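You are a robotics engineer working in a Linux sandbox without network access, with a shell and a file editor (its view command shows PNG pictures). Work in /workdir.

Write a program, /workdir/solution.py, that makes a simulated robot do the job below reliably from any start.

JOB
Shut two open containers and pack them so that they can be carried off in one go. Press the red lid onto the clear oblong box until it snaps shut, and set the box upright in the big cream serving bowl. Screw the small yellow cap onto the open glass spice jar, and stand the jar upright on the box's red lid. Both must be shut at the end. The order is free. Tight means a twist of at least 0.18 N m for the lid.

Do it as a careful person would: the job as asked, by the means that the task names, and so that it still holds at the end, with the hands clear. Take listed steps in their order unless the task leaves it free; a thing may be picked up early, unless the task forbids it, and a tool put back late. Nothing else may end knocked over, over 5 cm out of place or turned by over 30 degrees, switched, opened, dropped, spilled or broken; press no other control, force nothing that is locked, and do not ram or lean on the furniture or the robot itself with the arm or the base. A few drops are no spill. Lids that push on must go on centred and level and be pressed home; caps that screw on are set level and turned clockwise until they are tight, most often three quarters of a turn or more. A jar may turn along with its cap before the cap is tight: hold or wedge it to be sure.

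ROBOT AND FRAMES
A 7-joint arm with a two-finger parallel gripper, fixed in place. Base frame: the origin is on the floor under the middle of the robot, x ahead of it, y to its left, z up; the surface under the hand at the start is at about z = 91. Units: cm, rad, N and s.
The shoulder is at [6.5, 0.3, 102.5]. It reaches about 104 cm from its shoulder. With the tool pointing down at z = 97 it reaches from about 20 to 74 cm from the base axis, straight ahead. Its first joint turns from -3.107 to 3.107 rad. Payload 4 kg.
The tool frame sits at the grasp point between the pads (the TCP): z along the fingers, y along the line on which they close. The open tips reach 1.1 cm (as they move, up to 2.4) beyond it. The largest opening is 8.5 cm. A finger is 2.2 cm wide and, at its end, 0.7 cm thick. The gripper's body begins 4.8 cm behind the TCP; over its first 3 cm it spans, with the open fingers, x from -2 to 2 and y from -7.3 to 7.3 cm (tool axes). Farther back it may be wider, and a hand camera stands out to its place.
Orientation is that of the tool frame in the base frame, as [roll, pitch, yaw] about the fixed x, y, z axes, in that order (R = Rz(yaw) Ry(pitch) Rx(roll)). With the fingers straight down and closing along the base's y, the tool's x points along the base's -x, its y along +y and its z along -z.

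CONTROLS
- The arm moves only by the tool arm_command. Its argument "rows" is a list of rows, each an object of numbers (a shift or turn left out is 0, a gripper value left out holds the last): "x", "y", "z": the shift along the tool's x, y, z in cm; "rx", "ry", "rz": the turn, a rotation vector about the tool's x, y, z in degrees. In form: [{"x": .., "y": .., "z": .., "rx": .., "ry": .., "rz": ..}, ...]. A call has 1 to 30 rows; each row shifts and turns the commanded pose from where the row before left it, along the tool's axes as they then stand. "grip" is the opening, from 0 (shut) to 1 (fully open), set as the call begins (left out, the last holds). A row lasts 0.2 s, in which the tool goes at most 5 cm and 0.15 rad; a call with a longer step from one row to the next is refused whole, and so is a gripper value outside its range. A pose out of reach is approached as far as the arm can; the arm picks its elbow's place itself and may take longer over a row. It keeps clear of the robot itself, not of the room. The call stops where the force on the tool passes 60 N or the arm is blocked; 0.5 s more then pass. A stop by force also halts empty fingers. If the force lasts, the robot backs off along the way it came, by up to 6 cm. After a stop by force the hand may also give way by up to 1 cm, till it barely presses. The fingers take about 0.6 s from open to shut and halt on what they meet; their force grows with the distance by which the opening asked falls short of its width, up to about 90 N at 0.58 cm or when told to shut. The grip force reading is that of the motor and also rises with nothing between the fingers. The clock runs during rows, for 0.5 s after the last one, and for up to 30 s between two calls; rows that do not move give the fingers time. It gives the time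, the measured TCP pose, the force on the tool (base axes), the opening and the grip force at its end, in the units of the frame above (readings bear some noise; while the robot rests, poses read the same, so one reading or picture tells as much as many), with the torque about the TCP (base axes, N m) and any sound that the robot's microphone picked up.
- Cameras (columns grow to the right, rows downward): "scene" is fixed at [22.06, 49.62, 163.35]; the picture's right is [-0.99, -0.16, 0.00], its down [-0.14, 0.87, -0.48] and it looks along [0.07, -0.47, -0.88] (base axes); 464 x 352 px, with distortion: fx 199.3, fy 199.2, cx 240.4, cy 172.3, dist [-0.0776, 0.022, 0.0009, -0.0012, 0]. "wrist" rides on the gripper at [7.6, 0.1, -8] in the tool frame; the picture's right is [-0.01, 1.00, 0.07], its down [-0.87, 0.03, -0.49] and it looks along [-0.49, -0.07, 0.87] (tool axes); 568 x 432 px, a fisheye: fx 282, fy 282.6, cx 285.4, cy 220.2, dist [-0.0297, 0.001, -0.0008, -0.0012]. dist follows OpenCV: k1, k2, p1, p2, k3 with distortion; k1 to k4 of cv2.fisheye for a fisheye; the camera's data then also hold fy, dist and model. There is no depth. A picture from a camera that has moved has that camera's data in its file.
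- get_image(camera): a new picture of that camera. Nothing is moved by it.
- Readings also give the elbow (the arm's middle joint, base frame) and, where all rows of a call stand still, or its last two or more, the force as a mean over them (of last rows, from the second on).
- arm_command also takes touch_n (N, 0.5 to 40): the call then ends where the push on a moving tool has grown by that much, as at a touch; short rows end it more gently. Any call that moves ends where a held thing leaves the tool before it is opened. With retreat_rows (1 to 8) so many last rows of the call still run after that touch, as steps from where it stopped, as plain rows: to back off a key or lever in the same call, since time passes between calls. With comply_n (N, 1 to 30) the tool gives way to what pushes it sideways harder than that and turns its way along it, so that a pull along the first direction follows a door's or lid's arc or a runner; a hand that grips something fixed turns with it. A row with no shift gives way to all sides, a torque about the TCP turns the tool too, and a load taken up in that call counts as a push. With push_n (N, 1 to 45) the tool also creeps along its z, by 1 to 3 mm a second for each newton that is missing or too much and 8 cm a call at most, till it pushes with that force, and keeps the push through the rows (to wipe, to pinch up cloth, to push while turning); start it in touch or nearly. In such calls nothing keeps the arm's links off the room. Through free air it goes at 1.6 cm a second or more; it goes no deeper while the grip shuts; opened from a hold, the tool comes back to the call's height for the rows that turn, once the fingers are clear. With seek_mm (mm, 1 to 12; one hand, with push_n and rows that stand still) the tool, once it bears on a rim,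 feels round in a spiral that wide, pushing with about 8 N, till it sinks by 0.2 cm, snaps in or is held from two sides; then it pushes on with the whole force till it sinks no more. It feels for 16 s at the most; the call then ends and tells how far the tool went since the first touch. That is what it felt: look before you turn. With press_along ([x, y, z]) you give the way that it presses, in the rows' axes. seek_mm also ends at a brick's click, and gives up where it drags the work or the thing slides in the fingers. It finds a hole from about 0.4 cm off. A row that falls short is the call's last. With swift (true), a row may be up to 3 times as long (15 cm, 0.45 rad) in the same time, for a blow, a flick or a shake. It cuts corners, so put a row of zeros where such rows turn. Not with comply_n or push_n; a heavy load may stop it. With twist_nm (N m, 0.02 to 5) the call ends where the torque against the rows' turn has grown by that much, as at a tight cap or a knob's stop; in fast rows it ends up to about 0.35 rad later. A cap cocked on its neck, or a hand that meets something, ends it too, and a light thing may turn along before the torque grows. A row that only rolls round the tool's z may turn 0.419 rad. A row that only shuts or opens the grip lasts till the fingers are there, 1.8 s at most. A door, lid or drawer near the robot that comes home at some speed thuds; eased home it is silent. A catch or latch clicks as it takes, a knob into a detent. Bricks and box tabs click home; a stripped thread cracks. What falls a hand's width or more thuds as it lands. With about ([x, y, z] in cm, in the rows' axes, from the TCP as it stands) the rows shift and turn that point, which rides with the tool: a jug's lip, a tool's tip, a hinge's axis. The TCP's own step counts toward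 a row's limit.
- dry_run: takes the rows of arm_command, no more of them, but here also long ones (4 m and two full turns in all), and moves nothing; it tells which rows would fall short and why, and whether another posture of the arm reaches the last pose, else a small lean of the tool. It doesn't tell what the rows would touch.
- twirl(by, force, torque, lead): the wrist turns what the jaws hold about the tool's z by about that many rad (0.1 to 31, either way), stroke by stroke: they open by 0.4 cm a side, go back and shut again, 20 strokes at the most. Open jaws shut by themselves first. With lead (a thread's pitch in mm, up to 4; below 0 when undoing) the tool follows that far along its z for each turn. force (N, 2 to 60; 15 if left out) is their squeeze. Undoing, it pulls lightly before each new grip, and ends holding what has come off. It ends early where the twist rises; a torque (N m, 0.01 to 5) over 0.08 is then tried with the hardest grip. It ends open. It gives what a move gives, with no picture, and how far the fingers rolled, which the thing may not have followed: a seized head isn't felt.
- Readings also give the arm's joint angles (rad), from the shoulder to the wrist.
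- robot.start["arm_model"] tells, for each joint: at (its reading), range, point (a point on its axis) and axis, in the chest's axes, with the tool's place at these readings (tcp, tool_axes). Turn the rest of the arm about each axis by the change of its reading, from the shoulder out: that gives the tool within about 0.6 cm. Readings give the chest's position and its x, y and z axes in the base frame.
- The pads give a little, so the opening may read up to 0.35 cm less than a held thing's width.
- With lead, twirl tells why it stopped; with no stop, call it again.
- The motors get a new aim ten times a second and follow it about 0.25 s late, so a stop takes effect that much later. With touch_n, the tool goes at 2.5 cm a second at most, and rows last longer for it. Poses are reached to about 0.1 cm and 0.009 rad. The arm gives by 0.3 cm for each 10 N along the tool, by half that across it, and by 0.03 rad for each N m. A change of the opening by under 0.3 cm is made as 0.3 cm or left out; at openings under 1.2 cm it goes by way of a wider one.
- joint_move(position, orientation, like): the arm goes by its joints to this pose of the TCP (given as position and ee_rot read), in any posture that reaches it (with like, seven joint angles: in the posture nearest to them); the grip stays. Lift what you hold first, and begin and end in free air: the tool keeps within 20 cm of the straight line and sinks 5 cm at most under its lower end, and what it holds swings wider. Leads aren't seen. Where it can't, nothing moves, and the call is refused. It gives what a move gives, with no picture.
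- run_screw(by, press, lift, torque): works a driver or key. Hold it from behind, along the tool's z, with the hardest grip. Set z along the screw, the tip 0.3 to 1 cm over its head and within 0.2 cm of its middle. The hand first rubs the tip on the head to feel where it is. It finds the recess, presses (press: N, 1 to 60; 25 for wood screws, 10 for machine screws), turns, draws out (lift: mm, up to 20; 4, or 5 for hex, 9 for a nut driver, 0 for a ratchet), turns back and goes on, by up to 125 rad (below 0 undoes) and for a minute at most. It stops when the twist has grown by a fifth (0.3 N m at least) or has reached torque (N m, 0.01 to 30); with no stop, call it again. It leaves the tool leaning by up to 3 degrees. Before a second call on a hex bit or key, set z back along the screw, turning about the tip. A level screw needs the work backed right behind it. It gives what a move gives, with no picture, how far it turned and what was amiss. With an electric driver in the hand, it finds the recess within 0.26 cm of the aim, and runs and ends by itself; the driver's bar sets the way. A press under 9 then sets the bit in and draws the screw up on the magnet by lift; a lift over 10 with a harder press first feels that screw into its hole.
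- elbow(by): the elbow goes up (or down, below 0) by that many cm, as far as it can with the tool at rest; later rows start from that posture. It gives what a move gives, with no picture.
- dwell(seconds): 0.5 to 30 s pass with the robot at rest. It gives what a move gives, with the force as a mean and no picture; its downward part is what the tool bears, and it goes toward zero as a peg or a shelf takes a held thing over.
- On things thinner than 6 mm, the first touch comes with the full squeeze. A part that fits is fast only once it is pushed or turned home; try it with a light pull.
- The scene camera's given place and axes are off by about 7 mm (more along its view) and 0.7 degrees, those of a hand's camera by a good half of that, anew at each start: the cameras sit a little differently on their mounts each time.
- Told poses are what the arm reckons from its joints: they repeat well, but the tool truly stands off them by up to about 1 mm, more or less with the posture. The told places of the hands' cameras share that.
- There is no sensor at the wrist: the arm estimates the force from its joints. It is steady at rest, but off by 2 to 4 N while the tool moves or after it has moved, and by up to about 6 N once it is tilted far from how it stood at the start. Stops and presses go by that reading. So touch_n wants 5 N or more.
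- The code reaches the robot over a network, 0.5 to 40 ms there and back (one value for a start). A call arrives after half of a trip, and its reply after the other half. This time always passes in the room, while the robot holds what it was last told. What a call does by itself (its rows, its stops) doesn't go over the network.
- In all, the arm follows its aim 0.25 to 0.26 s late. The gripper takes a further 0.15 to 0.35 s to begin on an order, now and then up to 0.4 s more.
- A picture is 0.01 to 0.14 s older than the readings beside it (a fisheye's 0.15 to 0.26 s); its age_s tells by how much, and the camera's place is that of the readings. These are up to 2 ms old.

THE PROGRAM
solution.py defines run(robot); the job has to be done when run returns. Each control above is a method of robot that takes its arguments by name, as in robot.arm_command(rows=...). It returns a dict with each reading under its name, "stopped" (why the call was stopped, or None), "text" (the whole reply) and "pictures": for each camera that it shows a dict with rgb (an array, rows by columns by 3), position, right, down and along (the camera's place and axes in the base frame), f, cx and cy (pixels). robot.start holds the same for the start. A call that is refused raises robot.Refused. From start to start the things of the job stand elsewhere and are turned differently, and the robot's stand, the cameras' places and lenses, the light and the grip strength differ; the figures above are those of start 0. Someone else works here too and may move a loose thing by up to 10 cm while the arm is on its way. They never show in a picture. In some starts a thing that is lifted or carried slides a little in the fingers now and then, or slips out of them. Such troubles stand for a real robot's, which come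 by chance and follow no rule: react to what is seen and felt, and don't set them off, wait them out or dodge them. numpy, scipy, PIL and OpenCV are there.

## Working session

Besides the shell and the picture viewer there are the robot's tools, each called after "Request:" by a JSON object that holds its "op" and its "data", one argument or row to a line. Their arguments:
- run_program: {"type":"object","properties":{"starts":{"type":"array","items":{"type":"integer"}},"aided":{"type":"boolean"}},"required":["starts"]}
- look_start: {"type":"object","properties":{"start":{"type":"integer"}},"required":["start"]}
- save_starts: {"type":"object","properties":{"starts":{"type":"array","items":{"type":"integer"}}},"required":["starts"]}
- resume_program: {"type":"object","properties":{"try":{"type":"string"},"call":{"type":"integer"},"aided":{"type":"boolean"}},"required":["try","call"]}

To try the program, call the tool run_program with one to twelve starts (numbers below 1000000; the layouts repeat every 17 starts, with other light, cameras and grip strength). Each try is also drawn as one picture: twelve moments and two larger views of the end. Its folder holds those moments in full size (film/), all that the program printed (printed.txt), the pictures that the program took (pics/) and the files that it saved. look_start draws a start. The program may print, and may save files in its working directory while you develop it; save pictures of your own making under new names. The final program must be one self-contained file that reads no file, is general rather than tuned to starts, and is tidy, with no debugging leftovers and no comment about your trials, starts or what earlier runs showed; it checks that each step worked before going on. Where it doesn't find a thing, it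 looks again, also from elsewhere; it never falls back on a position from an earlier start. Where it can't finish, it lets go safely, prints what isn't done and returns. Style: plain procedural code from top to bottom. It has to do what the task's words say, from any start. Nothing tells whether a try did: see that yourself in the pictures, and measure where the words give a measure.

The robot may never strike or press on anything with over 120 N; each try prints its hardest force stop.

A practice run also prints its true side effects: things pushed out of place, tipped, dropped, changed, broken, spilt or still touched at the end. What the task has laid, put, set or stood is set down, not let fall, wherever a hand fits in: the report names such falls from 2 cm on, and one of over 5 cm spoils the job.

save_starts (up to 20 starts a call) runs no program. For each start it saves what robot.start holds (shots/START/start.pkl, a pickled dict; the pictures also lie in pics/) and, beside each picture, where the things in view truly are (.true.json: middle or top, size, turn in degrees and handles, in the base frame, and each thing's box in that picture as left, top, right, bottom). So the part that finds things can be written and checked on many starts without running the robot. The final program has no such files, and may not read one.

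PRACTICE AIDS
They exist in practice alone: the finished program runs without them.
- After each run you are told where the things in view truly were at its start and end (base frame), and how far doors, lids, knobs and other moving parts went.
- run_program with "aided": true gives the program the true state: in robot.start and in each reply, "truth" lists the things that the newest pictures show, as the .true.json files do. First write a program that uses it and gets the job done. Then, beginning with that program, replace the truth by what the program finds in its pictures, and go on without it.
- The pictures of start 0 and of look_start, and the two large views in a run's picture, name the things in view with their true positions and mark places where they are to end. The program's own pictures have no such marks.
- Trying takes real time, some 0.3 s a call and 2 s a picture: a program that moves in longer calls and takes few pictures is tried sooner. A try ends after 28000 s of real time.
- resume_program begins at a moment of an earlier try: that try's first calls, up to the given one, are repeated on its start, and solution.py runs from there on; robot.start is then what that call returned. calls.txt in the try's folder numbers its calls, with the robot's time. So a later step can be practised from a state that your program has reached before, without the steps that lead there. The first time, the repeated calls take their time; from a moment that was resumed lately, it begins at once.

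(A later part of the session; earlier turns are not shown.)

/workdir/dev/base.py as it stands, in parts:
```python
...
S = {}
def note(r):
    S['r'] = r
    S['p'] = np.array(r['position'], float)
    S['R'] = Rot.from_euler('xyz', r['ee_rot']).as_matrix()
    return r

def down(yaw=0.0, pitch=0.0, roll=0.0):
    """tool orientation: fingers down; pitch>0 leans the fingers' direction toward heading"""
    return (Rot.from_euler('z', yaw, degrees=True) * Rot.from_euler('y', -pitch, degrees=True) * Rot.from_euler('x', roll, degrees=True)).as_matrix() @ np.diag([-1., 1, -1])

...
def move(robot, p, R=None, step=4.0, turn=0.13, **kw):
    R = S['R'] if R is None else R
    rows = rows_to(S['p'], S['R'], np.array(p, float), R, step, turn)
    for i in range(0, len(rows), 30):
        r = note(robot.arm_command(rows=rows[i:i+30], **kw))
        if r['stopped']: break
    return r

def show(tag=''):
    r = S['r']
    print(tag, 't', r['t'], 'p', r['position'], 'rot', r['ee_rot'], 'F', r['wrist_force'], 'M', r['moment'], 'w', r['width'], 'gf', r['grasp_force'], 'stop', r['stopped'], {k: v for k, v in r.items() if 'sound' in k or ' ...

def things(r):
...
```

View /workdir/pics/a.png

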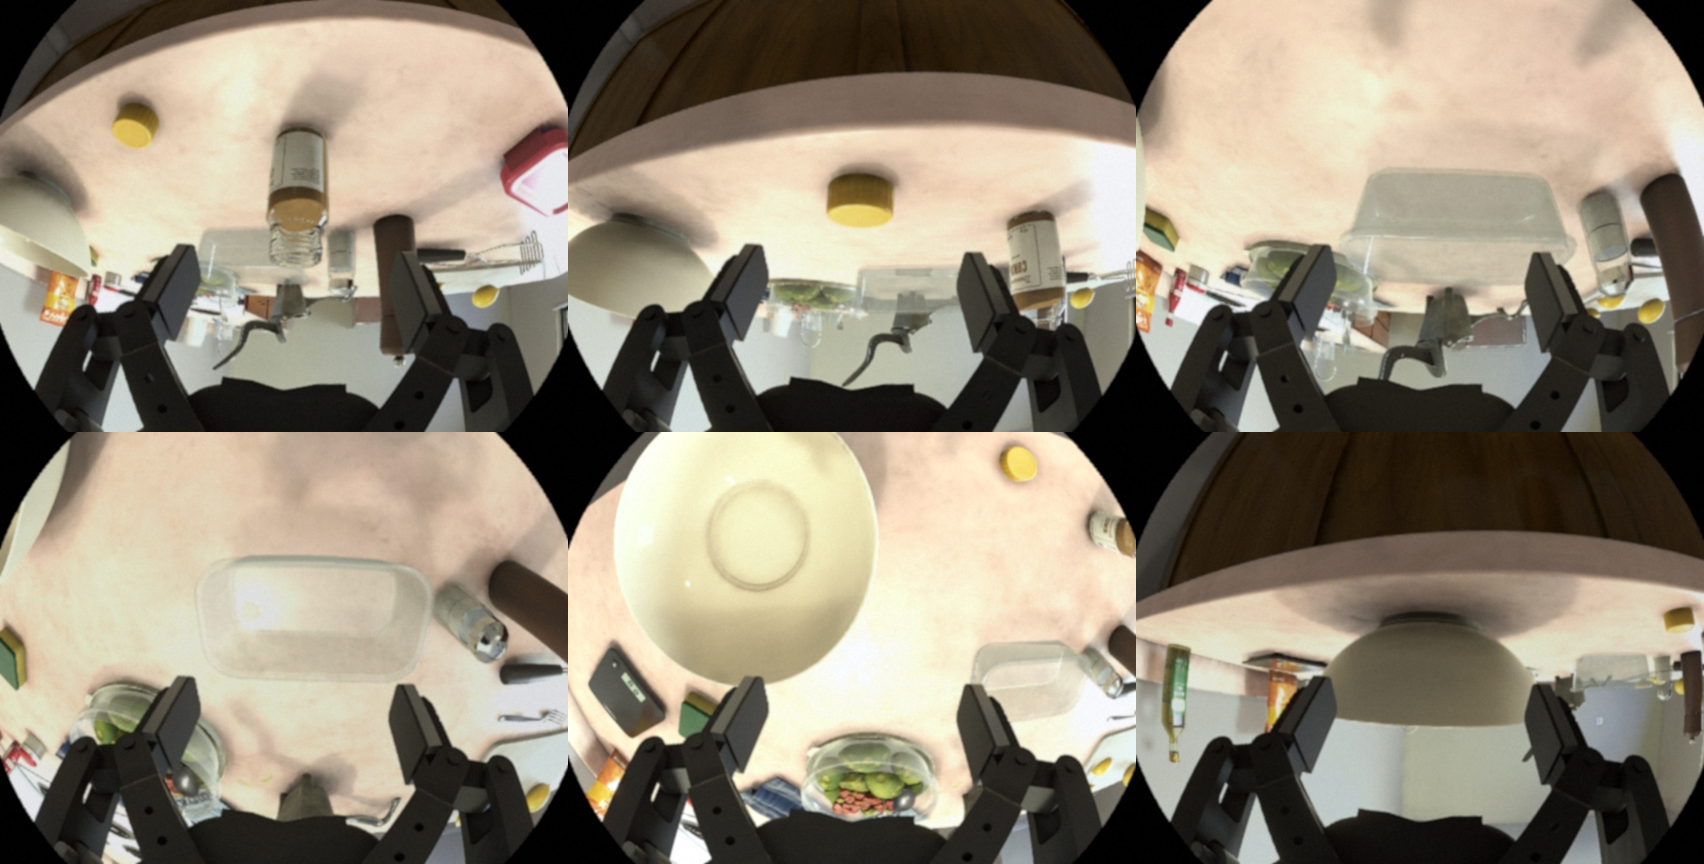

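```bash
cd /workdir; cat > dev/e1.py <<'EOF'
def run(robot):
    note(robot.start)
    T = things(robot.start)
    lid = np.array(T['lid']['centre'])
    r = move(robot, [40, -3, 125], down())
    r = note(robot.joint_move(position=[35, 35, 120], orientation=list(Rot.from_matrix(down(-18)).as_euler('xyz')), like=[0.8,0,0,1.3,0,1.7,2.0]))
    print(r['text'])
    r = move(robot, [lid[0]-3, lid[1], 108], down(-18)); show()
    r = robot.get_image(camera='wrist')
    r = move(robot, [lid[0]+1, lid[1], 99], down(-18)); show()
    r = robot.get_image(camera='wrist')
    r = move(robot, [lid[0]-6, lid[1]+2, 99], down(-18, 25)); show()
    r = robot.get_image(camera='wrist')
    r = move(robot, [lid[0]-6, lid[1]+2, 96], down(-18, 45)); show()
    r = robot.get_image(camera='wrist')
    r = move(robot, [lid[0]-10, lid[1]+3, 94.5], down(-18, 55)); show()
    print(r['text'])
    r = robot.get_image(camera='wrist')
    r = move(robot, [lid[0]-8, lid[1], 105], down(-18, 25)); show()
    r = move(robot, [lid[0]+3, lid[1]+10, 105], down(-108, 0)); show()
    r = move(robot, [lid[0]+3.5, lid[1]+11, 96], down(-108, 25)); show()
    print(r['text'])
    r = robot.get_image(camera='wrist')
EOF
cat dev/base.py dev/e1.py > solution.py
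cat > dev/mont.py <<'EOF'
import cv2,numpy as np,glob,sys
# usage: mont.py out cols scale files...
out,cols,sc=sys.argv[1],int(sys.argv[2]),float(sys.argv[3])
fs=sys.argv[4:]
ims=[cv2.imread(f) for f in fs]
h,w=ims[0].shape[:2]
ims=[cv2.resize(i,(int(w*sc),int(h*sc)),interpolation=cv2.INTER_CUBIC if sc>1 else cv2.INTER_AREA) for i in ims]
for i,f in zip(ims,fs): cv2.putText(i,'/'.join(f.split('/')[-3:]).replace('/pics','').replace('.png',''),(3,12),0,0.4,(255,0,255),1)
while len(ims)%cols: ims.append(ims[0]*0)
cv2.imwrite(out,np.vstack([np.hstack(ims[i:i+cols]) for i in range(0,len(ims),cols)]))
EOF
```

```text
(no output)
```

Request:
{"op": "run_program", "data": {
  "starts": [0],
  "aided": true
}}

```text
start 0: the program ran to its end; ended at 18 s after 16 calls; force stops 0; side effects: none; picture: runs/003_start0/film.png
truly, at the start (base frame, cm): food box middle [70.9, 6.1, 94.0], turned -81.0 degrees; serving bowl top [57.6, -26.8, 91.8], turned 74.0 degrees; cumin jar middle [50.4, 13.0, 96.0], turned -9.0 degrees; lid middle [49.5, 41.2, 92.8], turned -108.0 degrees; lid middle [47.0, -0.4, 91.9], turned -37.0 degrees; serving bowl middle [57.6, -26.8, 96.0], turned 74.0 degrees; pepper mill head middle [64.9, 25.2, 105.3], turned to 0.0 degrees (shut 0.0, open 360.0); salt shaker middle [68.6, 18.7, 95.4], turned -56.0 degrees; pepper mill middle [64.9, 25.2, 96.9], turned -47.0 degrees
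truly, at the end (base frame, cm): food box middle [70.9, 6.1, 94.0], turned -81.0 degrees; serving bowl top [57.6, -26.8, 91.8], turned 74.0 degrees; cumin jar middle [50.4, 13.0, 96.0], turned -9.0 degrees; lid middle [49.5, 41.2, 92.8], turned -108.0 degrees; dip dish middle [60.7, 69.8, 92.5], turned -55.0 degrees; pepper mill head middle [64.9, 25.2, 105.3], turned to 0.0 degrees (shut 0.0, open 360.0); potato masher middle [71.2, 41.7, 94.0], turned 104.0 degrees; pepper mill middle [64.9, 25.2, 96.9], turned -47.0 degrees; fork middle [80.8, 44.0, 92.0], turned 95.0 degrees; salt shaker middle [68.6, 18.7, 95.4], turned -56.0 degrees; shot glass middle [76.7, 71.0, 93.9], turned -121.0 degrees
truly, parts that move: pepper mill head turns from 0 (shut) to 360 (open) degrees: 0 at the start, 0 to 0 on the way, 0 at the end
t: 5.1
position: [35.01, 34.98, 119.99]
ee_rot: [-3.14, 0.0, 2.831]
wrist_force: [1.1, -1.7, 0.6]
moment: [0.08, 0.13, -0.04]
width: 8.52
grasp_force: 0.0
joint angles: [0.998, 0.374, 0.227, 0.901, -0.086, 1.874, 2.018]
elbow: [14.91, 12.69, 141.6]
chest position: [0.01, -0.02, 102.47]
chest axes: [[1.0, 0.0, 0.0], [0.0, 1.0, 0.0], [0.0, 0.0, 1.0]]
 t 6.6 p [46.52, 41.25, 107.98] rot [3.14, -0.002, 2.824] F [1.5, -0.5, -0.3] M [0.01, 0.1, -0.12] w 8.52 gf 0.0 stop None {}
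 t 7.7 p [50.51, 41.08, 99.07] rot [3.14, 0.0, 2.824] F [2.2, -1.9, 2.1] M [0.12, 0.32, -0.17] w 8.52 gf 0.0 stop None {}
 t 9.2 p [43.48, 43.23, 98.98] rot [-3.141, 0.44, 2.833] F [0.5, -0.9, 0.2] M [-0.01, 0.29, 0.06] w 8.52 gf 0.1 stop None {}
 t 10.4 p [43.54, 43.16, 96.06] rot [3.138, 0.787, 2.824] F [-0.3, -3.1, -0.3] M [0.24, 0.2, 0.42] w 8.52 gf 0.0 stop None {}
 t 11.3 p [39.53, 44.15, 94.43] rot [-3.135, 0.956, 2.831] F [-1.9, -1.9, 2.8] M [0.34, 0.24, 0.32] w 8.52 gf 0.2 stop None {}
t: 11.3
position: [39.53, 44.15, 94.43]
ee_rot: [-3.135, 0.956, 2.831]
wrist_force: [-1.9, -1.9, 2.8]
moment: [0.34, 0.24, 0.32]
width: 8.52
grasp_force: 0.2
joint angles: [1.775, 0.845, 0.677, 1.534, 0.569, 0.997, 1.21]
elbow: [0.31, 31.19, 130.11]
joints allow a turn about the tool's z of: [1.047, -2.094]
chest position: [0.01, -0.02, 102.47]
chest axes: [[1.0, 0.0, 0.0], [0.0, 1.0, 0.0], [0.0, 0.0, 1.0]]
 t 13.4 p [41.41, 41.31, 104.96] rot [3.137, 0.438, 2.829] F [-0.7, -1.0, 0.4] M [0.01, 0.14, 0.11] w 8.52 gf 0.0 stop None {}
 t 17.0 p [49.43, 48.4, 104.86] rot [3.063, 0.11, 1.67] F [1.5, -2.0, -1.8] M [0.22, 0.2, -0.12] w 8.52 gf 0.1 stop None {}
 t 18.1 p [49.44, 48.31, 104.79] rot [3.065, 0.11, 1.661] F [2.5, -1.9, -0.9] M [0.22, 0.45, -0.19] w 8.52 gf 0.1 stop None {}
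t: 18.1
position: [49.44, 48.31, 104.79]
ee_rot: [3.065, 0.11, 1.661]
wrist_force: [2.5, -1.9, -0.9]
moment: [0.22, 0.45, -0.19]
width: 8.52
grasp_force: 0.1
joint angles: [0.92, 1.066, 0.515, 0.08, -0.347, 2.025, 0.853]
elbow: [28.9, 29.11, 122.51]
out of reach, approached as far as the arm can: row 1 (row 1: joint 4, 6 at its end (1 is at the shoulder); short by 1.9 cm and 0.105 rad)
joints allow a turn about the tool's z of: [3.84, -2.094]
chest position: [0.01, -0.02, 102.47]
chest axes: [[1.0, 0.0, 0.0], [0.0, 1.0, 0.0], [0.0, 0.0, 1.0]]
```

```bash
cd /workdir; d=$(ls -d runs/* | tail -1); python3 dev/mont.py pics/a.png 3 1.1 $(ls $d/pics/*wrist.png | tail -6)
```

```text
(no output)
```

View /workdir/pics/a.png

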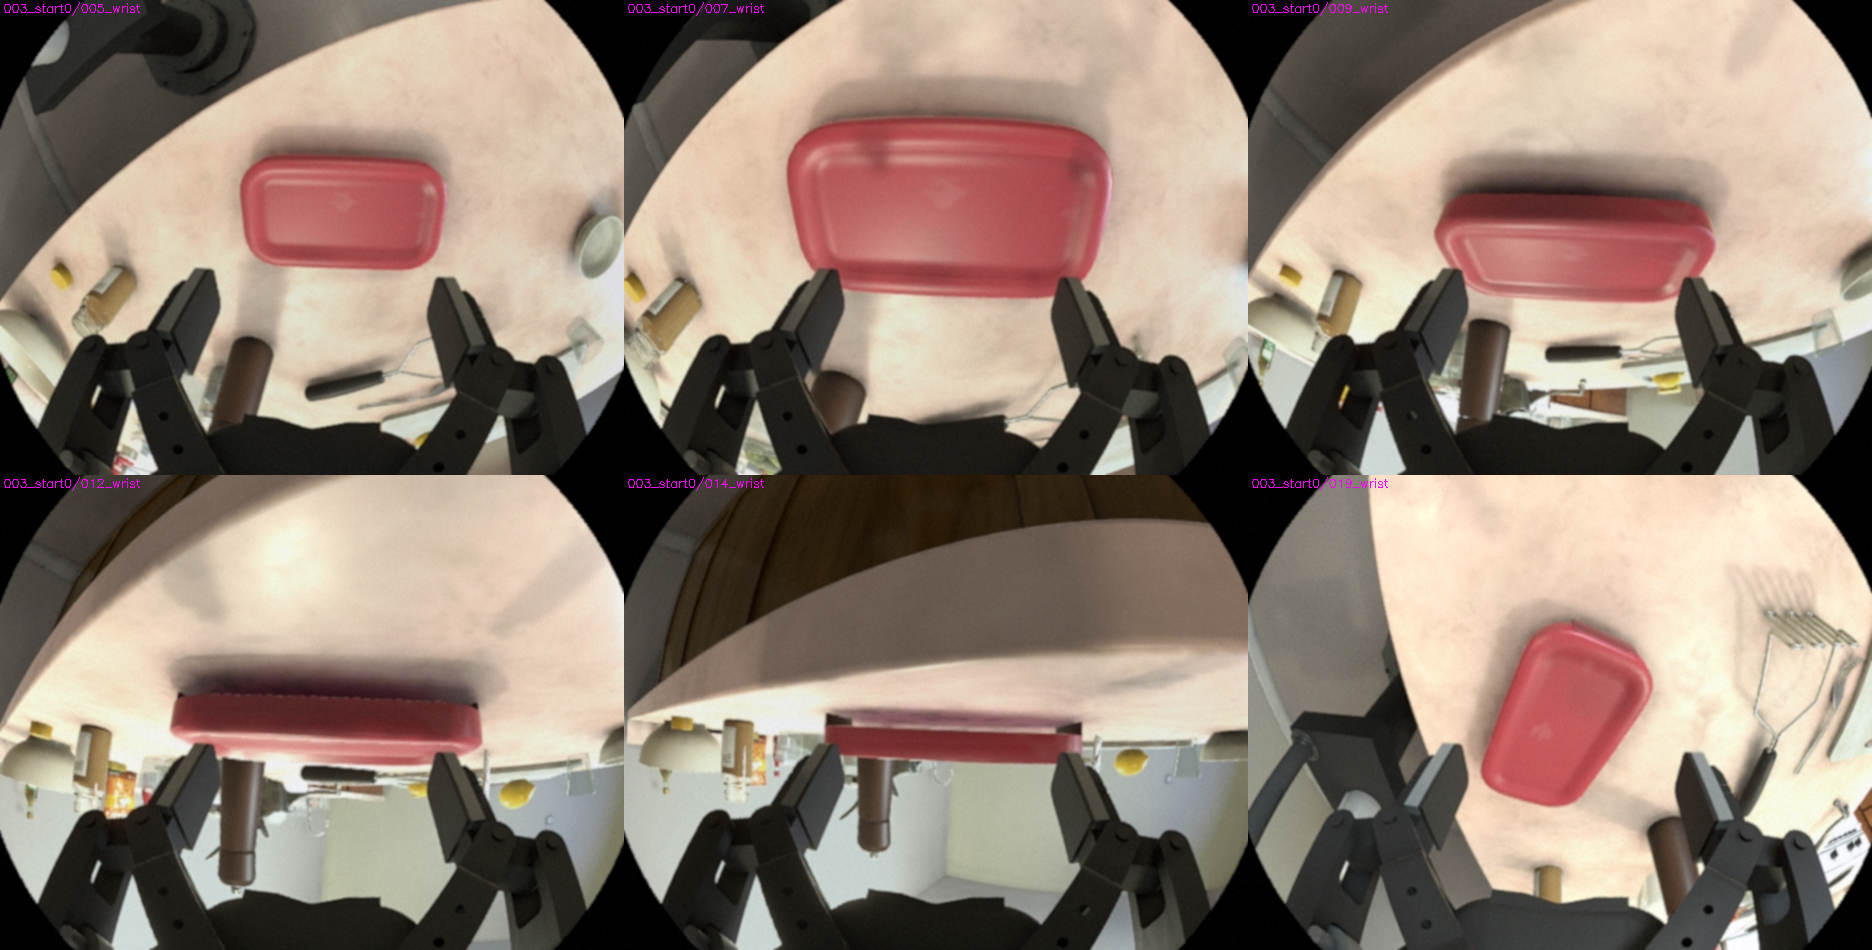

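```bash
cd /workdir; python3 -c "
import cv2,numpy as np
d='runs/003_start0/pics/'
def c(f,x0,y0,w,h,s): return cv2.resize(cv2.imread(f)[y0:y0+h,x0:x0+w],None,fx=s,fy=s,interpolation=cv2.INTER_CUBIC)
a=c(d+'007_wrist.png',140,95,320,180,2.5);b=c(d+'009_wrist.png',140,130,320,180,2.5)
e=c(d+'014_wrist.png',140,150,320,180,2.5);f=c('runs/002_start0/pics/021_wrist.png',170,130,320,180,2.5)
g=c('runs/002_start0/pics/023_wrist.png',170,100,320,180,2.5);h=c('runs/002_start0/pics/014_wrist.png',100,95,320,180,2.5)
cv2.imwrite('pics/a.png',np.vstack([np.hstack([a,b]),np.hstack([e,f]),np.hstack([g,h])]))"
cat > dev/e1.py <<'EOF'
def run(robot):
    note(robot.start)
    T = things(robot.start)
    lid = np.array(T['lid']['centre']); yaw = T['lid']['yaw']; tz = T['cap']['foot_top_z'][0]
    R = down(yaw)
    r = move(robot, [40, -3, 125], down(), grip=0)
    r = note(robot.joint_move(position=[45, 38, 110], orientation=list(Rot.from_matrix(R).as_euler('xyz')), like=[0.8,0,0,1.3,0,1.7,1.0]))
    v = R[:, 1]
    for o in [-8, 0, -1.5, -2, -2.25, -2.5, -2.75, -3, -3.25, -3.5, -4]:
        p = lid + v * o
        z0 = tz + 2.4 + (3.2 if o > -7 else 1)
        move(robot, [p[0], p[1], tz + 6.5], R)
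        move(robot, [p[0], p[1], z0], R)
        r = move(robot, [p[0], p[1], z0 - 2.4], R, step=0.08, touch_n=5)
        print(o, round((S['p'] - lid) @ v, 2), round(S['p'][2] - tz, 2), r['wrist_force'], r['stopped'])
        if o == 0: print(r['text'])
        move(robot, [p[0], p[1], tz + 6.5], R)
    robot.get_image(camera='wrist')
EOF
cat dev/base.py dev/e1.py > solution.py
```

```text
(no output)
```

View /workdir/pics/a.png

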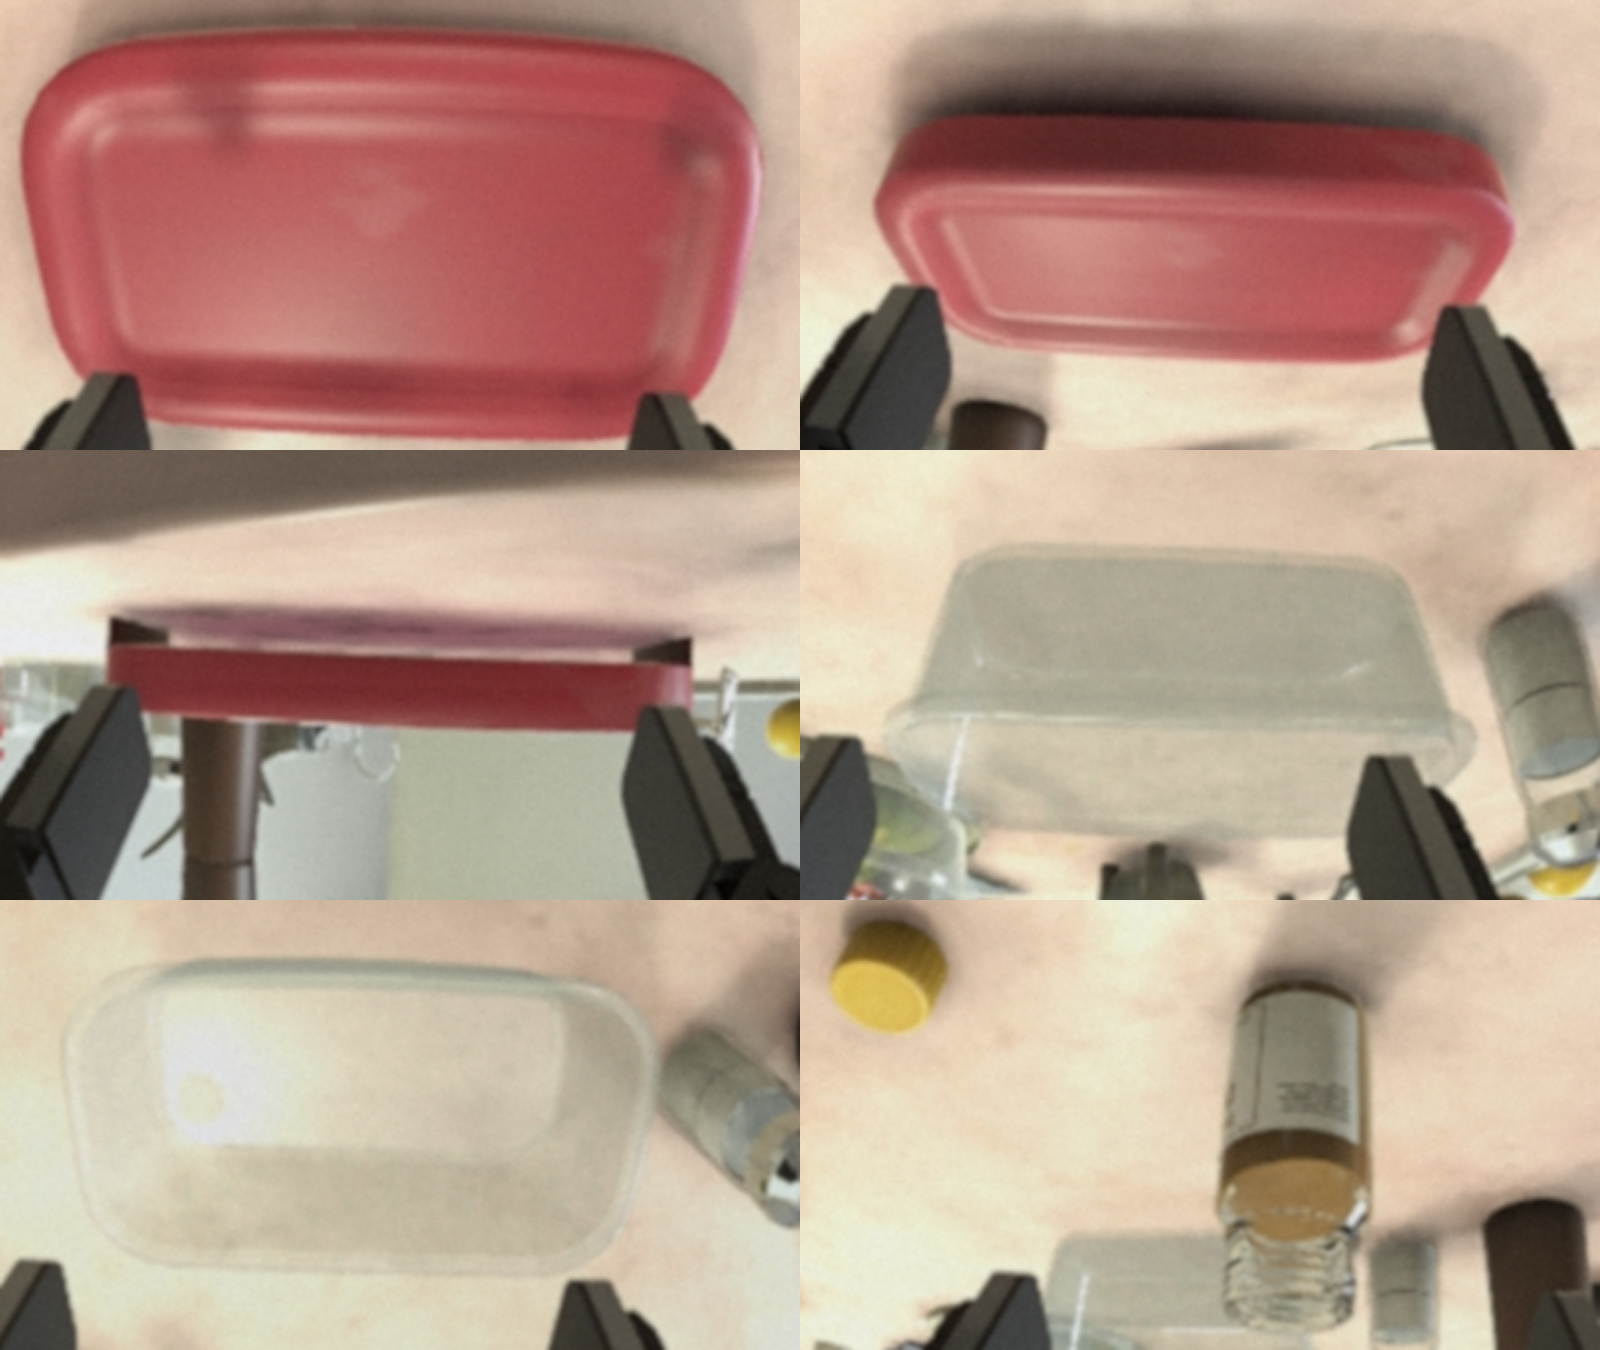

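Request:
{"op": "run_program", "data": {
  "starts": [0],
  "aided": true
}}

```text
start 0: the program ran to its end; ended at 81 s after 47 calls; force stops 0; side effects: the hand isn't clear of food box/cap; picture: runs/004_start0/film.png
truly, at the start (base frame, cm): food box middle [70.9, 6.1, 94.0], turned -81.0 degrees; serving bowl top [57.6, -26.8, 91.8], turned 74.0 degrees; cumin jar middle [50.4, 13.0, 96.0], turned -9.0 degrees; lid middle [49.5, 41.2, 92.8], turned -108.0 degrees; lid middle [47.0, -0.4, 91.9], turned -37.0 degrees; serving bowl middle [57.6, -26.8, 96.0], turned 74.0 degrees; pepper mill head middle [64.9, 25.2, 105.3], turned to 0.0 degrees (shut 0.0, open 360.0); salt shaker middle [68.6, 18.7, 95.4], turned -56.0 degrees; pepper mill middle [64.9, 25.2, 96.9], turned -47.0 degrees
truly, at the end (base frame, cm): food box middle [70.9, 6.1, 94.0], turned -81.0 degrees; serving bowl top [57.6, -26.8, 91.8], turned 74.0 degrees; cumin jar middle [50.4, 13.0, 96.0], turned -9.0 degrees; lid middle [51.6, 40.9, 92.8], turned -105.0 degrees; pepper mill middle [64.9, 25.2, 96.9], turned -47.0 degrees; pepper mill head middle [64.9, 25.2, 105.3], turned to 0.0 degrees (shut 0.0, open 360.0); potato masher middle [71.2, 41.7, 94.0], turned 104.0 degrees; dip dish middle [60.7, 69.8, 92.5], turned -55.0 degrees; salt shaker middle [68.6, 18.7, 95.4], turned -56.0 degrees; fork middle [80.8, 44.0, 92.0], turned 95.0 degrees; shot glass middle [76.7, 71.0, 93.9], turned -121.0 degrees
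truly, parts that move: pepper mill head turns from 0 (shut) to 360 (open) degrees: 0 at the start, 0 to 0 on the way, 0 at the end
-8 -8.04 2.34 [0.2, -2.7, 1.2] stopped in row 16: the force on the tool changed by as much as was asked; the commanded pose now lies on the row's line, as far along as the tool got
0 0.0 4.63 [1.7, 0.1, 1.3] stopped in row 18: the force on the tool changed by as much as was asked; the commanded pose now lies on the row's line, as far along as the tool got
t: 21.4
position: [49.46, 41.07, 95.63]
ee_rot: [3.14, 0.0, 1.26]
wrist_force: [1.7, 0.1, 1.3]
moment: [-0.11, 0.14, 0.03]
width: 0.0
grasp_force: 79.6
joint angles: [0.747, 0.761, -0.019, 1.014, 0.016, 1.365, 0.496]
elbow: [27.7, 19.28, 132.89]
joints allow a turn about the tool's z of: [4.014, -2.967]
chest position: [0.01, -0.02, 102.47]
chest axes: [[1.0, 0.0, 0.0], [0.0, 1.0, 0.0], [0.0, 0.0, 1.0]]
stopped in row 18: the force on the tool changed by as much as was asked; the commanded pose now lies on the row's line, as far along as the tool got
-1.5 -1.5 4.63 [0.8, -0.3, 3.0] stopped in row 17: the force on the tool changed by as much as was asked; the commanded pose now lies on the row's line, as far along as the tool got
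-2 -2.03 4.63 [1.0, -1.2, 2.8] stopped in row 16: the force on the tool changed by as much as was asked; the commanded pose now lies on the row's line, as far along as the tool got
-2.25 -2.28 4.65 [1.2, -1.1, -0.1] stopped in row 17: the force on the tool changed by as much as was asked; the commanded pose now lies on the row's line, as far along as the tool got
-2.5 -2.44 4.62 [1.0, -2.3, 0.4] stopped in row 18: the force on the tool changed by as much as was asked; the commanded pose now lies on the row's line, as far along as the tool got
-2.75 -2.8 4.63 [2.1, -2.0, 0.0] stopped in row 18: the force on the tool changed by as much as was asked; the commanded pose now lies on the row's line, as far along as the tool got
-3 -3.0 4.6 [3.0, -1.8, 1.5] stopped in row 15: the force on the tool changed by as much as was asked; the commanded pose now lies on the row's line, as far along as the tool got
-3.25 -3.32 4.34 [2.0, -1.0, 4.0] stopped in row 20: the force on the tool changed by as much as was asked; the commanded pose now lies on the row's line, as far along as the tool got
-3.5 -3.5 4.1 [1.4, 0.1, 0.5] stopped in row 24: the force on the tool changed by as much as was asked; the commanded pose now lies on the row's line, as far along as the tool got
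-4 -4.05 3.26 [1.4, -2.0, 0.3] None
```

```bash
cd /workdir; cat > dev/e1.py <<'EOF'
def run(robot):
    note(robot.start)
    T = things(robot.start)
    lid = np.array(T['lid']['centre']); yaw = T['lid']['yaw']; tz = T['cap']['foot_top_z'][0]
    R = down(yaw - 90)
    r = move(robot, [40, -3, 125], down(), grip=0)
    r = note(robot.joint_move(position=[45, 35, 110], orientation=list(Rot.from_matrix(R).as_euler('xyz')), like=[0.8,0,0,1.3,0,1.7,0.0]))
    v = R[:, 1]
    print(v)
    for o in [0, 5, 5.75, 6, 6.2, 6.4, 6.6, 6.8, 7, 7.3, 7.7, 8.2, 8.5, 8.7, 8.9, 9.1, 9.3]:
        p = lid + v * o
        z0 = tz + 2.34 + 3.0
        move(robot, [p[0], p[1], tz + 6], R)
        move(robot, [p[0], p[1], z0], R)
        r = move(robot, [p[0], p[1], z0 - 1.2], R, step=0.04, touch_n=5)
        print(o, round((S['p'] - lid) @ v, 2), round(S['p'][2] - tz - 2.34, 2), r['wrist_force'], (r['stopped'] or '')[:18], things(r).get('lid',{}).get('centre'))
        move(robot, [p[0], p[1], tz + 6], R)
    robot.get_image(camera='wrist')
EOF
cat dev/base.py dev/e1.py > solution.py
```

```text
(no output)
```

Request:
{"op": "run_program", "data": {
  "starts": [0],
  "aided": true
}}

```text
start 0: the program ran to its end; ended at 131 s after 71 calls; force stops 0; side effects: the hand isn't clear of food box/cap; picture: runs/005_start0/film.png
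truly, at the start (base frame, cm): food box middle [70.9, 6.1, 94.0], turned -81.0 degrees; serving bowl top [57.6, -26.8, 91.8], turned 74.0 degrees; cumin jar middle [50.4, 13.0, 96.0], turned -9.0 degrees; lid middle [49.5, 41.2, 92.8], turned -108.0 degrees; lid middle [47.0, -0.4, 91.9], turned -37.0 degrees; serving bowl middle [57.6, -26.8, 96.0], turned 74.0 degrees; pepper mill head middle [64.9, 25.2, 105.3], turned to 0.0 degrees (shut 0.0, open 360.0); salt shaker middle [68.6, 18.7, 95.4], turned -56.0 degrees; pepper mill middle [64.9, 25.2, 96.9], turned -47.0 degrees
truly, at the end (base frame, cm): food box middle [70.9, 6.1, 94.0], turned -81.0 degrees; serving bowl top [57.6, -26.8, 91.8], turned 74.0 degrees; cumin jar middle [50.4, 13.0, 96.0], turned -9.0 degrees; lid middle [49.5, 41.1, 92.8], turned -108.0 degrees; pepper mill middle [64.9, 25.2, 96.9], turned -47.0 degrees; potato masher middle [71.2, 41.7, 94.0], turned 104.0 degrees; fork middle [80.8, 44.0, 92.0], turned 95.0 degrees; dip dish middle [60.7, 69.8, 92.5], turned -55.0 degrees
truly, parts that move: pepper mill head turns from 0 (shut) to 360 (open) degrees: 0 at the start, 0 to 0 on the way, 0 at the end
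[-0.30901699 -0.95105652  0.        ]
0 0.05 2.31 [0.7, -1.8, 1.0] stopped in row 25: [49.5, 41.2, 92.8]
5 5.03 2.29 [2.0, -0.6, 2.6] stopped in row 24: [49.5, 41.2, 92.8]
5.75 5.72 2.3 [0.7, -1.3, 3.1] stopped in row 24: [49.5, 41.2, 92.8]
6 5.92 2.3 [2.1, -2.0, 2.4] stopped in row 26: [49.5, 41.2, 92.8]
6.2 6.2 2.3 [2.0, -4.2, 0.5] stopped in row 26: [49.5, 41.2, 92.8]
6.4 6.39 2.3 [1.7, -1.1, 1.0] stopped in row 22: [49.6, 41.2, 92.8]
6.6 6.6 2.32 [0.9, -0.5, 2.0] stopped in row 26: [49.6, 41.2, 92.8]
6.8 6.83 2.32 [2.6, 0.5, -0.5] stopped in row 26: [49.5, 41.1, 92.8]
7 7.05 2.67 [2.1, -2.0, 2.2] stopped in row 13: [49.5, 41.1, 92.8]
7.3 7.33 2.67 [1.5, -1.7, 2.0] stopped in row 14: [49.5, 41.1, 92.8]
7.7 7.71 2.68 [1.6, 0.0, 2.0] stopped in row 16: [49.5, 41.1, 92.8]
8.2 8.24 2.67 [1.7, -1.3, 0.2] stopped in row 16: [49.5, 41.1, 92.8]
8.5 8.54 2.67 [0.5, -0.8, 1.1] stopped in row 17: [49.5, 41.1, 92.8]
8.7 8.76 2.67 [2.1, -1.0, 1.0] stopped in row 16: [49.4, 41.1, 92.8]
8.9 8.91 2.66 [1.6, -1.8, 2.4] stopped in row 17: [49.4, 41.1, 92.8]
9.1 9.01 2.67 [1.5, -1.1, 1.2] stopped in row 14: [49.4, 41.0, 92.8]
9.3 9.34 2.12 [1.7, -1.3, 2.0] stopped in row 30: [49.5, 41.1, 92.8]
```

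```bash
cd /workdir; cat >> dev/base.py <<'EOF'

def extra(r):
    return [l for l in r['text'].split('\n') if l.split(':')[0] not in ('t','position','ee_rot','wrist_force','moment','width','grasp_force','joint angles','elbow','chest position','chest axes',"joints allow a turn about the tool's z of")]

def show(tag=''):
    r = S['r']
    print(tag, 't', r['t'], 'p', r['position'], 'rot', r['ee_rot'], 'F', r['wrist_force'], 'M', r['moment'], 'w', r['width'], 'gf', r['grasp_force'], [e.split(';')[0][:150] for e in extra(r)])

def grip(robot, w, n=1):
    return note(robot.arm_command(rows=[{}]*n, grip=min(1, max(0, w / 8.5))))

def look(robot, cam='wrist'):
    r = robot.get_image(camera=cam)
    return things(r)

def brief(T, *names):
    for n in names:
        if n in T: print('   ', n, T[n]['centre'], T[n]['yaw'], T[n]['tilt'], T[n].get('foot_top_z'))

def jm(robot, p, R, q7=0):
    return note(robot.joint_move(position=list(map(float,p)), orientation=list(Rot.from_matrix(R).as_euler('xyz')), like=[float(np.arctan2(p[1], p[0]-6)),0.3,0,1.3,0,1.5,q7]))
EOF
cat > dev/e1.py <<'EOF'
def run(robot):
    note(robot.start)
    T = things(robot.start)
    lid = np.array(T['lid']['centre']); yaw = T['lid']['yaw']; tz = T['food box']['foot_top_z'][0]
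    box = np.array(T['food box']['centre']); byaw = T['food box']['yaw']; bowl = np.array(T['serving bowl']['centre'])
    R = down(yaw)
    move(robot, S['p'] + [0, 0, 10])
    jm(robot, [45, 30, 115], R, 0.5)
    g = lid - R[:, 1] * 4.45
    grip(robot, 2.5); show('open')
    move(robot, [g[0], g[1], tz + 5.5], R); show()
    move(robot, [g[0], g[1], tz + 4.68], R, step=0.2); show('down')
    brief(look(robot), 'lid')
    grip(robot, 0); show('shut')
    brief(look(robot), 'lid')
    move(robot, [g[0], g[1], tz + 13], R, step=1.5); show('up')
    T = look(robot); brief(T, 'lid')
    R2 = down(byaw)
    g2 = box - R2[:, 1] * 4.45
    move(robot, [g2[0], g2[1], tz + 13], R2, step=2.5); show('over')
    move(robot, [g2[0], g2[1], tz + 10.5], R2, step=1); show('over')
    T = look(robot); brief(T, 'lid', 'food box')
    move(robot, [g2[0], g2[1], tz + 7.5], R2, step=0.1, touch_n=5); show('touch')
    T = look(robot); brief(T, 'lid', 'food box')
    grip(robot, 2.5); show('open')
    move(robot, S['p'] + [0, 0, 3], R2, step=1)
    T = look(robot); brief(T, 'lid', 'food box')
    move(robot, [box[0], box[1], tz + 10.5], R2, step=1, grip=0); show()
    move(robot, [box[0], box[1], tz + 7.5], R2, step=0.1, touch_n=5); show('touch')
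    for f in (15, 25, 35, 45):
        note(robot.arm_command(rows=[{}]*8, push_n=f)); show(f'push {f}')
        T = look(robot); brief(T, 'lid', 'food box')
    move(robot, S['p'] + [0, 0, 4], R2, step=1)
    T = look(robot); brief(T, 'lid', 'food box')
EOF
cat dev/base.py dev/e1.py > solution.py
```

```text
(no output)
```

Request:
{"op": "run_program", "data": {
  "starts": [2],
  "aided": true
}}

```text
start 2: the program ran to its end; ended at 40 s after 30 calls; force stops 1, the hardest at 60 N; side effects: the hand isn't clear of food box/cap; picture: runs/006_start2/film.png
truly, at the start (base frame, cm): food box middle [53.2, 7.3, 94.3], turned -89.0 degrees; serving bowl top [53.5, -27.3, 92.1], turned -95.0 degrees; cumin jar middle [66.1, -6.3, 96.3], turned -65.0 degrees; lid middle [48.4, 34.8, 93.1], turned -120.0 degrees; serving bowl middle [53.5, -27.3, 96.3], turned -95.0 degrees; lid middle [42.2, -2.1, 92.2], turned -57.0 degrees
truly, at the end (base frame, cm): food box middle [53.2, 7.3, 94.3], turned -89.0 degrees; serving bowl top [53.5, -27.3, 92.1], turned -95.0 degrees; cumin jar middle [66.1, -6.3, 96.3], turned -65.0 degrees; lid middle [53.2, 7.3, 97.2], turned -89.0 degrees; pepper mill head middle [61.0, 18.7, 105.6], turned to 0.0 degrees (shut 0.0, open 360.0); pepper mill middle [61.0, 18.7, 97.2], turned -133.0 degrees; salt shaker middle [67.3, 11.7, 95.7], turned -84.0 degrees; lid middle [42.2, -2.1, 92.2], turned -57.0 degrees; serving bowl middle [53.5, -27.3, 96.3], turned -95.0 degrees; potato masher middle [67.3, 43.7, 94.2], turned 111.0 degrees; peeled avocado half middle [87.6, -9.8, 93.2]; peeled avocado half middle [84.9, -16.7, 93.2]; citrus press lever middle [93.9, 1.2, 104.3], turned to -0.0 degrees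 (shut 143.0, open 0.0); peeled avocado half middle [89.1, -13.4, 95.3]; slotted strainer middle [97.0, 8.8, 96.5], turned -111.0 degrees; fork middle [77.8, 40.2, 92.3], turned 94.0 degrees
truly, parts that move: pepper mill head turns from 0 (shut) to 360 (open) degrees: 0 at the start, 0 to 0 on the way, 0 at the end; citrus press lever turns from 143 (shut) to 0 (open) degrees: -0 at the start, -0 to -0 on the way, -0 at the end
ver t 20.0 p [48.73, 7.2, 104.22] rot [3.14, 0.0, 1.59] F [-0.3, -2.5, -3.3] M [0.45, -0.02, -0.06] w 1.2 gf 79.7 []
over t 21.1 p [48.78, 7.21, 101.83] rot [3.14, 0.002, 1.59] F [0.2, -4.9, -0.8] M [0.69, 0.12, -0.05] w 1.2 gf 79.6 []
    lid [53.1, 7.3, 98.9] -89.0 1 [97.9, 99.8]
    food box [53.2, 7.3, 94.3] -89.0 0 [91.3, 97.3]
touch t 22.7 p [48.82, 7.26, 101.17] rot [3.14, 0.002, 1.59] F [0.3, -1.5, -1.2] M [0.3, 0.08, -0.08] w 0.0 gf 56.9 ['stopped in row 7: the held thing left the tool']
    lid [53.0, 7.4, 97.9] -90.0 7 [96.1, 99.8]
    food box [53.2, 7.2, 94.3] -89.0 0 [91.3, 97.3]
open t 23.9 p [48.82, 7.25, 101.17] rot [3.14, 0.002, 1.59] F [0.2, -1.4, -1.2] M [0.28, 0.07, -0.08] w 2.48 gf 0.1 ['mean force: [0.25, -1.46, -1.21]']
    lid [53.0, 7.4, 97.9] -90.0 7 [96.1, 99.8]
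    food box [53.2, 7.2, 94.3] -89.0 0 [91.3, 97.3]
 t 26.7 p [53.28, 7.35, 101.74] rot [3.14, 0.002, 1.59] F [-2.1, -2.7, 0.0] M [0.34, -0.35, -0.01] w 0.0 gf 63.3 []
touch t 30.0 p [53.24, 7.37, 100.86] rot [3.14, 0.002, 1.59] F [-2.0, -2.2, -1.3] M [0.43, -0.09, -0.07] w 0.0 gf 63.8 ['stopped in row 14: the force on the tool changed by as much as was asked']
push 15 t 32.1 p [53.27, 7.37, 100.77] rot [3.131, 0.006, 1.588] F [-2.7, -5.0, 14.6] M [0.52, 0.17, -0.09] w 0.0 gf 70.0 ['mean force: [-3.04, -4.77, 13.61]']
    lid [53.0, 7.4, 97.9] -90.0 7 [96.1, 99.8]
    food box [53.2, 7.2, 94.3] -89.0 0 [91.3, 97.3]
push 25 t 34.2 p [53.31, 7.36, 100.76] rot [3.131, 0.002, 1.587] F [-6.7, -2.0, 25.5] M [-0.06, 0.04, -0.1] w 0.0 gf 69.2 ['mean force: [-6.18, -2.58, 23.84]']
    lid [53.1, 7.4, 97.9] -90.0 7 [96.1, 99.8]
    food box [53.2, 7.3, 94.3] -89.0 0 [91.3, 97.3]
push 35 t 36.6 p [53.41, 7.38, 100.57] rot [3.128, 0.0, 1.585] F [-2.5, -4.1, -0.1] M [0.68, -0.18, -0.08] w 0.0 gf 69.3 ['mean force: [-7.94, -2.18, 33.56]', 'stops so far: 1, the hardest at 60 N', 'stopped in row 8: the force on the tool passed its limit at 60 N (the readings are from after the stop)']
    lid [53.2, 7.4, 97.7] -90.0 4 [96.3, 99.2]
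    food box [53.2, 7.3, 94.3] -90.0 0 [91.3, 97.3]
push 45 t 38.7 p [53.43, 7.41, 99.94] rot [3.107, -0.002, 1.585] F [-11.6, -3.9, 44.3] M [0.26, 0.2, 0.03] w 0.0 gf 69.4 ['mean force: [-8.33, -3.48, 30.13]', 'heard: snap', 'stops so far: 1, the hardest at 60 N']
    lid [53.2, 7.3, 97.2] -89.0 0 [96.4, 98.0]
    food box [53.2, 7.3, 94.3] -89.0 0 [91.3, 97.3]
    lid [53.2, 7.3, 97.2] -89.0 0 [96.4, 98.0]
    food box [53.2, 7.3, 94.3] -89.0 0 [91.3, 97.3]
```

```bash
cd /workdir; d=$(ls -d runs/* | tail -1); head -9 $d/printed.txt; python3 dev/mont.py pics/a.png 3 1.0 $(ls $d/pics/*wrist.png | tail -n +2 | head -6)
```

```text
open t 11.0 p [45.0, 29.98, 115.0] rot [-3.141, 0.003, 1.047] F [-0.1, -2.9, -0.5] M [0.51, 0.04, -0.11] w 2.52 gf 0.0 ['mean force: [-0.37, -2.98, -1.17]']
 t 12.5 p [44.6, 37.11, 96.74] rot [3.14, 0.005, 1.047] F [-1.8, -2.6, -0.2] M [0.54, -0.33, -0.06] w 2.52 gf 0.2 []
down t 13.8 p [44.58, 37.02, 96.1] rot [-3.139, -0.002, 1.047] F [-1.4, -0.7, -1.0] M [0.24, -0.06, 0.0] w 2.52 gf 0.0 []
    lid [48.4, 34.8, 93.1] -120.0 0 [92.3, 93.9]
shut t 15.2 p [44.58, 37.02, 96.1] rot [-3.139, -0.002, 1.047] F [-1.2, -1.1, -1.0] M [0.33, -0.02, -0.03] w 1.2 gf 80.0 ['mean force: [-1.38, -0.83, -0.95]']
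    lid [48.3, 34.9, 93.1] -120.0 0 [92.2, 94.0]
up t 16.9 p [44.47, 37.02, 104.35] rot [-3.139, -0.004, 1.047] F [-0.9, -2.9, -3.1] M [0.46, 0.02, -0.16] w 1.2 gf 80.0 []
    lid [48.2, 34.9, 101.4] -120.0 0 [100.5, 102.3]
over t 20.0 p [48.73, 7.2, 104.22] rot [3.14, 0.0, 1.59] F [-0.3, -2.5, -3.3] M [0.45, -0.02, -0.06] w 1.2 gf 79.7 []
```

View /workdir/pics/a.png

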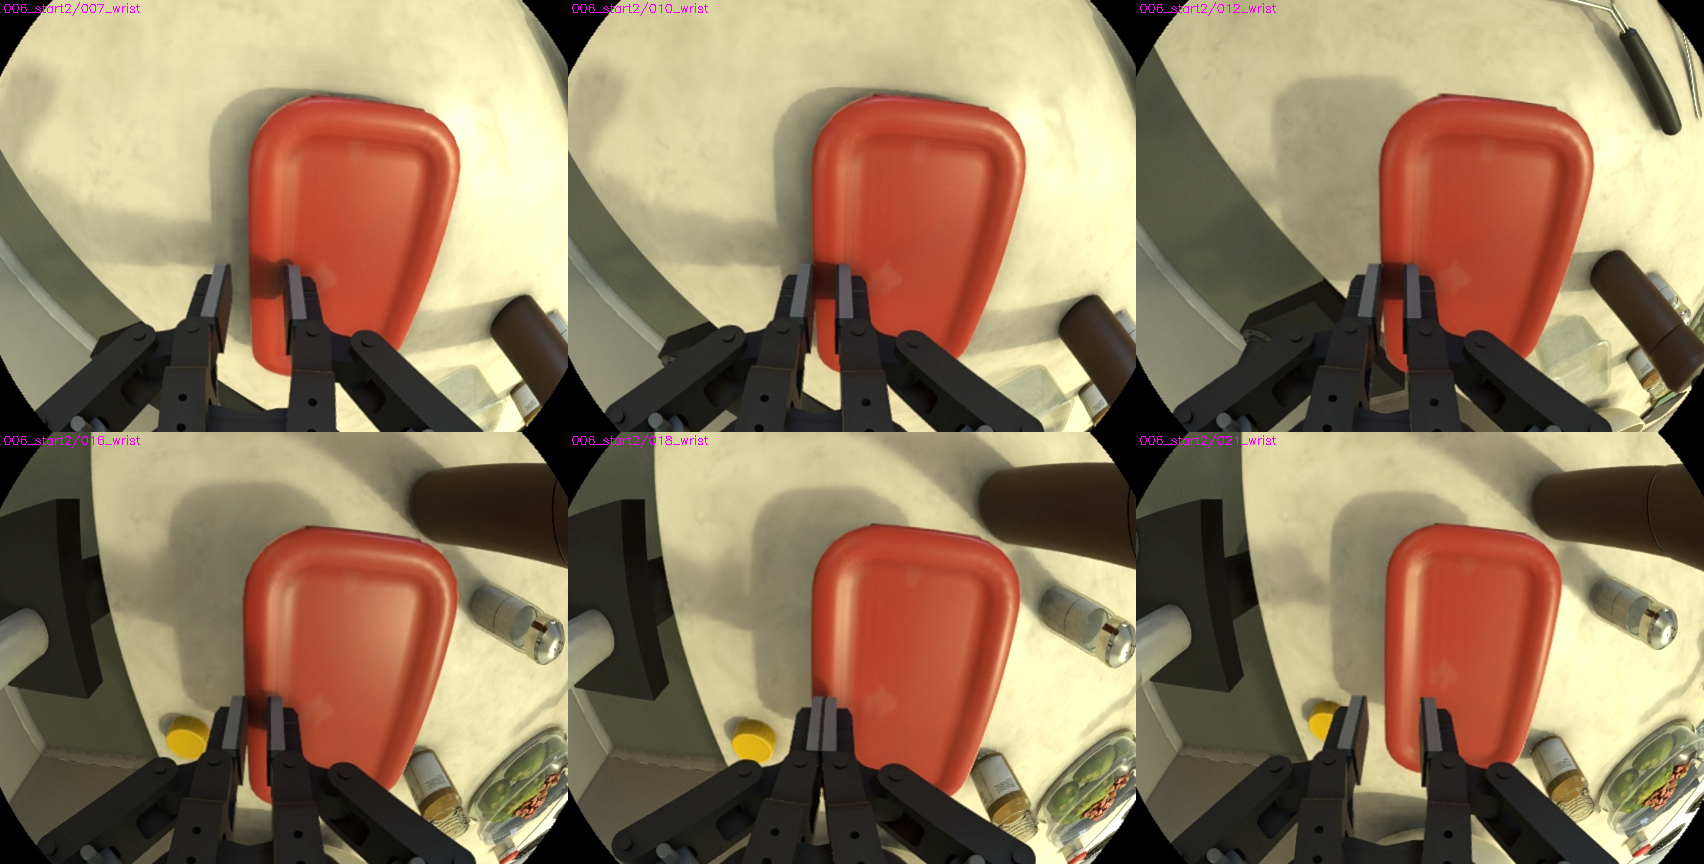

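```bash
cd /workdir; cat > dev/e1.py <<'EOF'
def run(robot):
    note(robot.start)
    T = things(robot.start)
    lid = np.array(T['lid']['centre'])
    r = move(robot, [40, -3, 125], down())
    r = note(robot.joint_move(position=[35, 35, 120], orientation=list(Rot.from_matrix(down(-18)).as_euler('xyz')), like=[0.8,0,0,1.3,0,1.7,2.0]))
    R = down(-18, 50)
    h = np.array([np.cos(np.radians(-18)), np.sin(np.radians(-18)), 0])
    e = lid - R[:, 1] * 8.25
    e[2] = 96
    move(robot, e - h * 12, R); show()
    e[2] = 95.3
    move(robot, e - h * 3.5, down(-18, 57), step=2); show()
    print(robot.get_image(camera='wrist')['pictures']['wrist']['position'])
    move(robot, e - h * 3.5 , down(-18, 61), step=1, turn=0.02, touch_n=6); show()
    print(robot.get_image(camera='wrist')['pictures']['wrist']['position'])
    move(robot, e - h * 3.5 + R[:,1]*1.5, down(-18, 60), step=1); show()
    print(robot.get_image(camera='wrist')['pictures']['wrist']['position'])
    move(robot, e - h * 3.5 - R[:,1]*4, down(-18, 58), step=1); show()
    print(robot.get_image(camera='wrist')['pictures']['wrist']['position'])
    move(robot, [40, 25, 110], down(-18, 0))
    R = down(-60)
    move(robot, [45, 20, 110], R); show()
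    for d in [0.5, 0.1, 0.05, 0.05, -0.05, -0.05, -0.05, -0.1, 0, 0, -0.5, 2, -2]:
        p = S['p']; note(robot.arm_command(rows=[dict(x=d, y=d, z=d)])); print(d, np.round(R.T @ (S['p'] - p), 2))
EOF
cat dev/base.py dev/e1.py > solution.py
```

```text
(no output)
```

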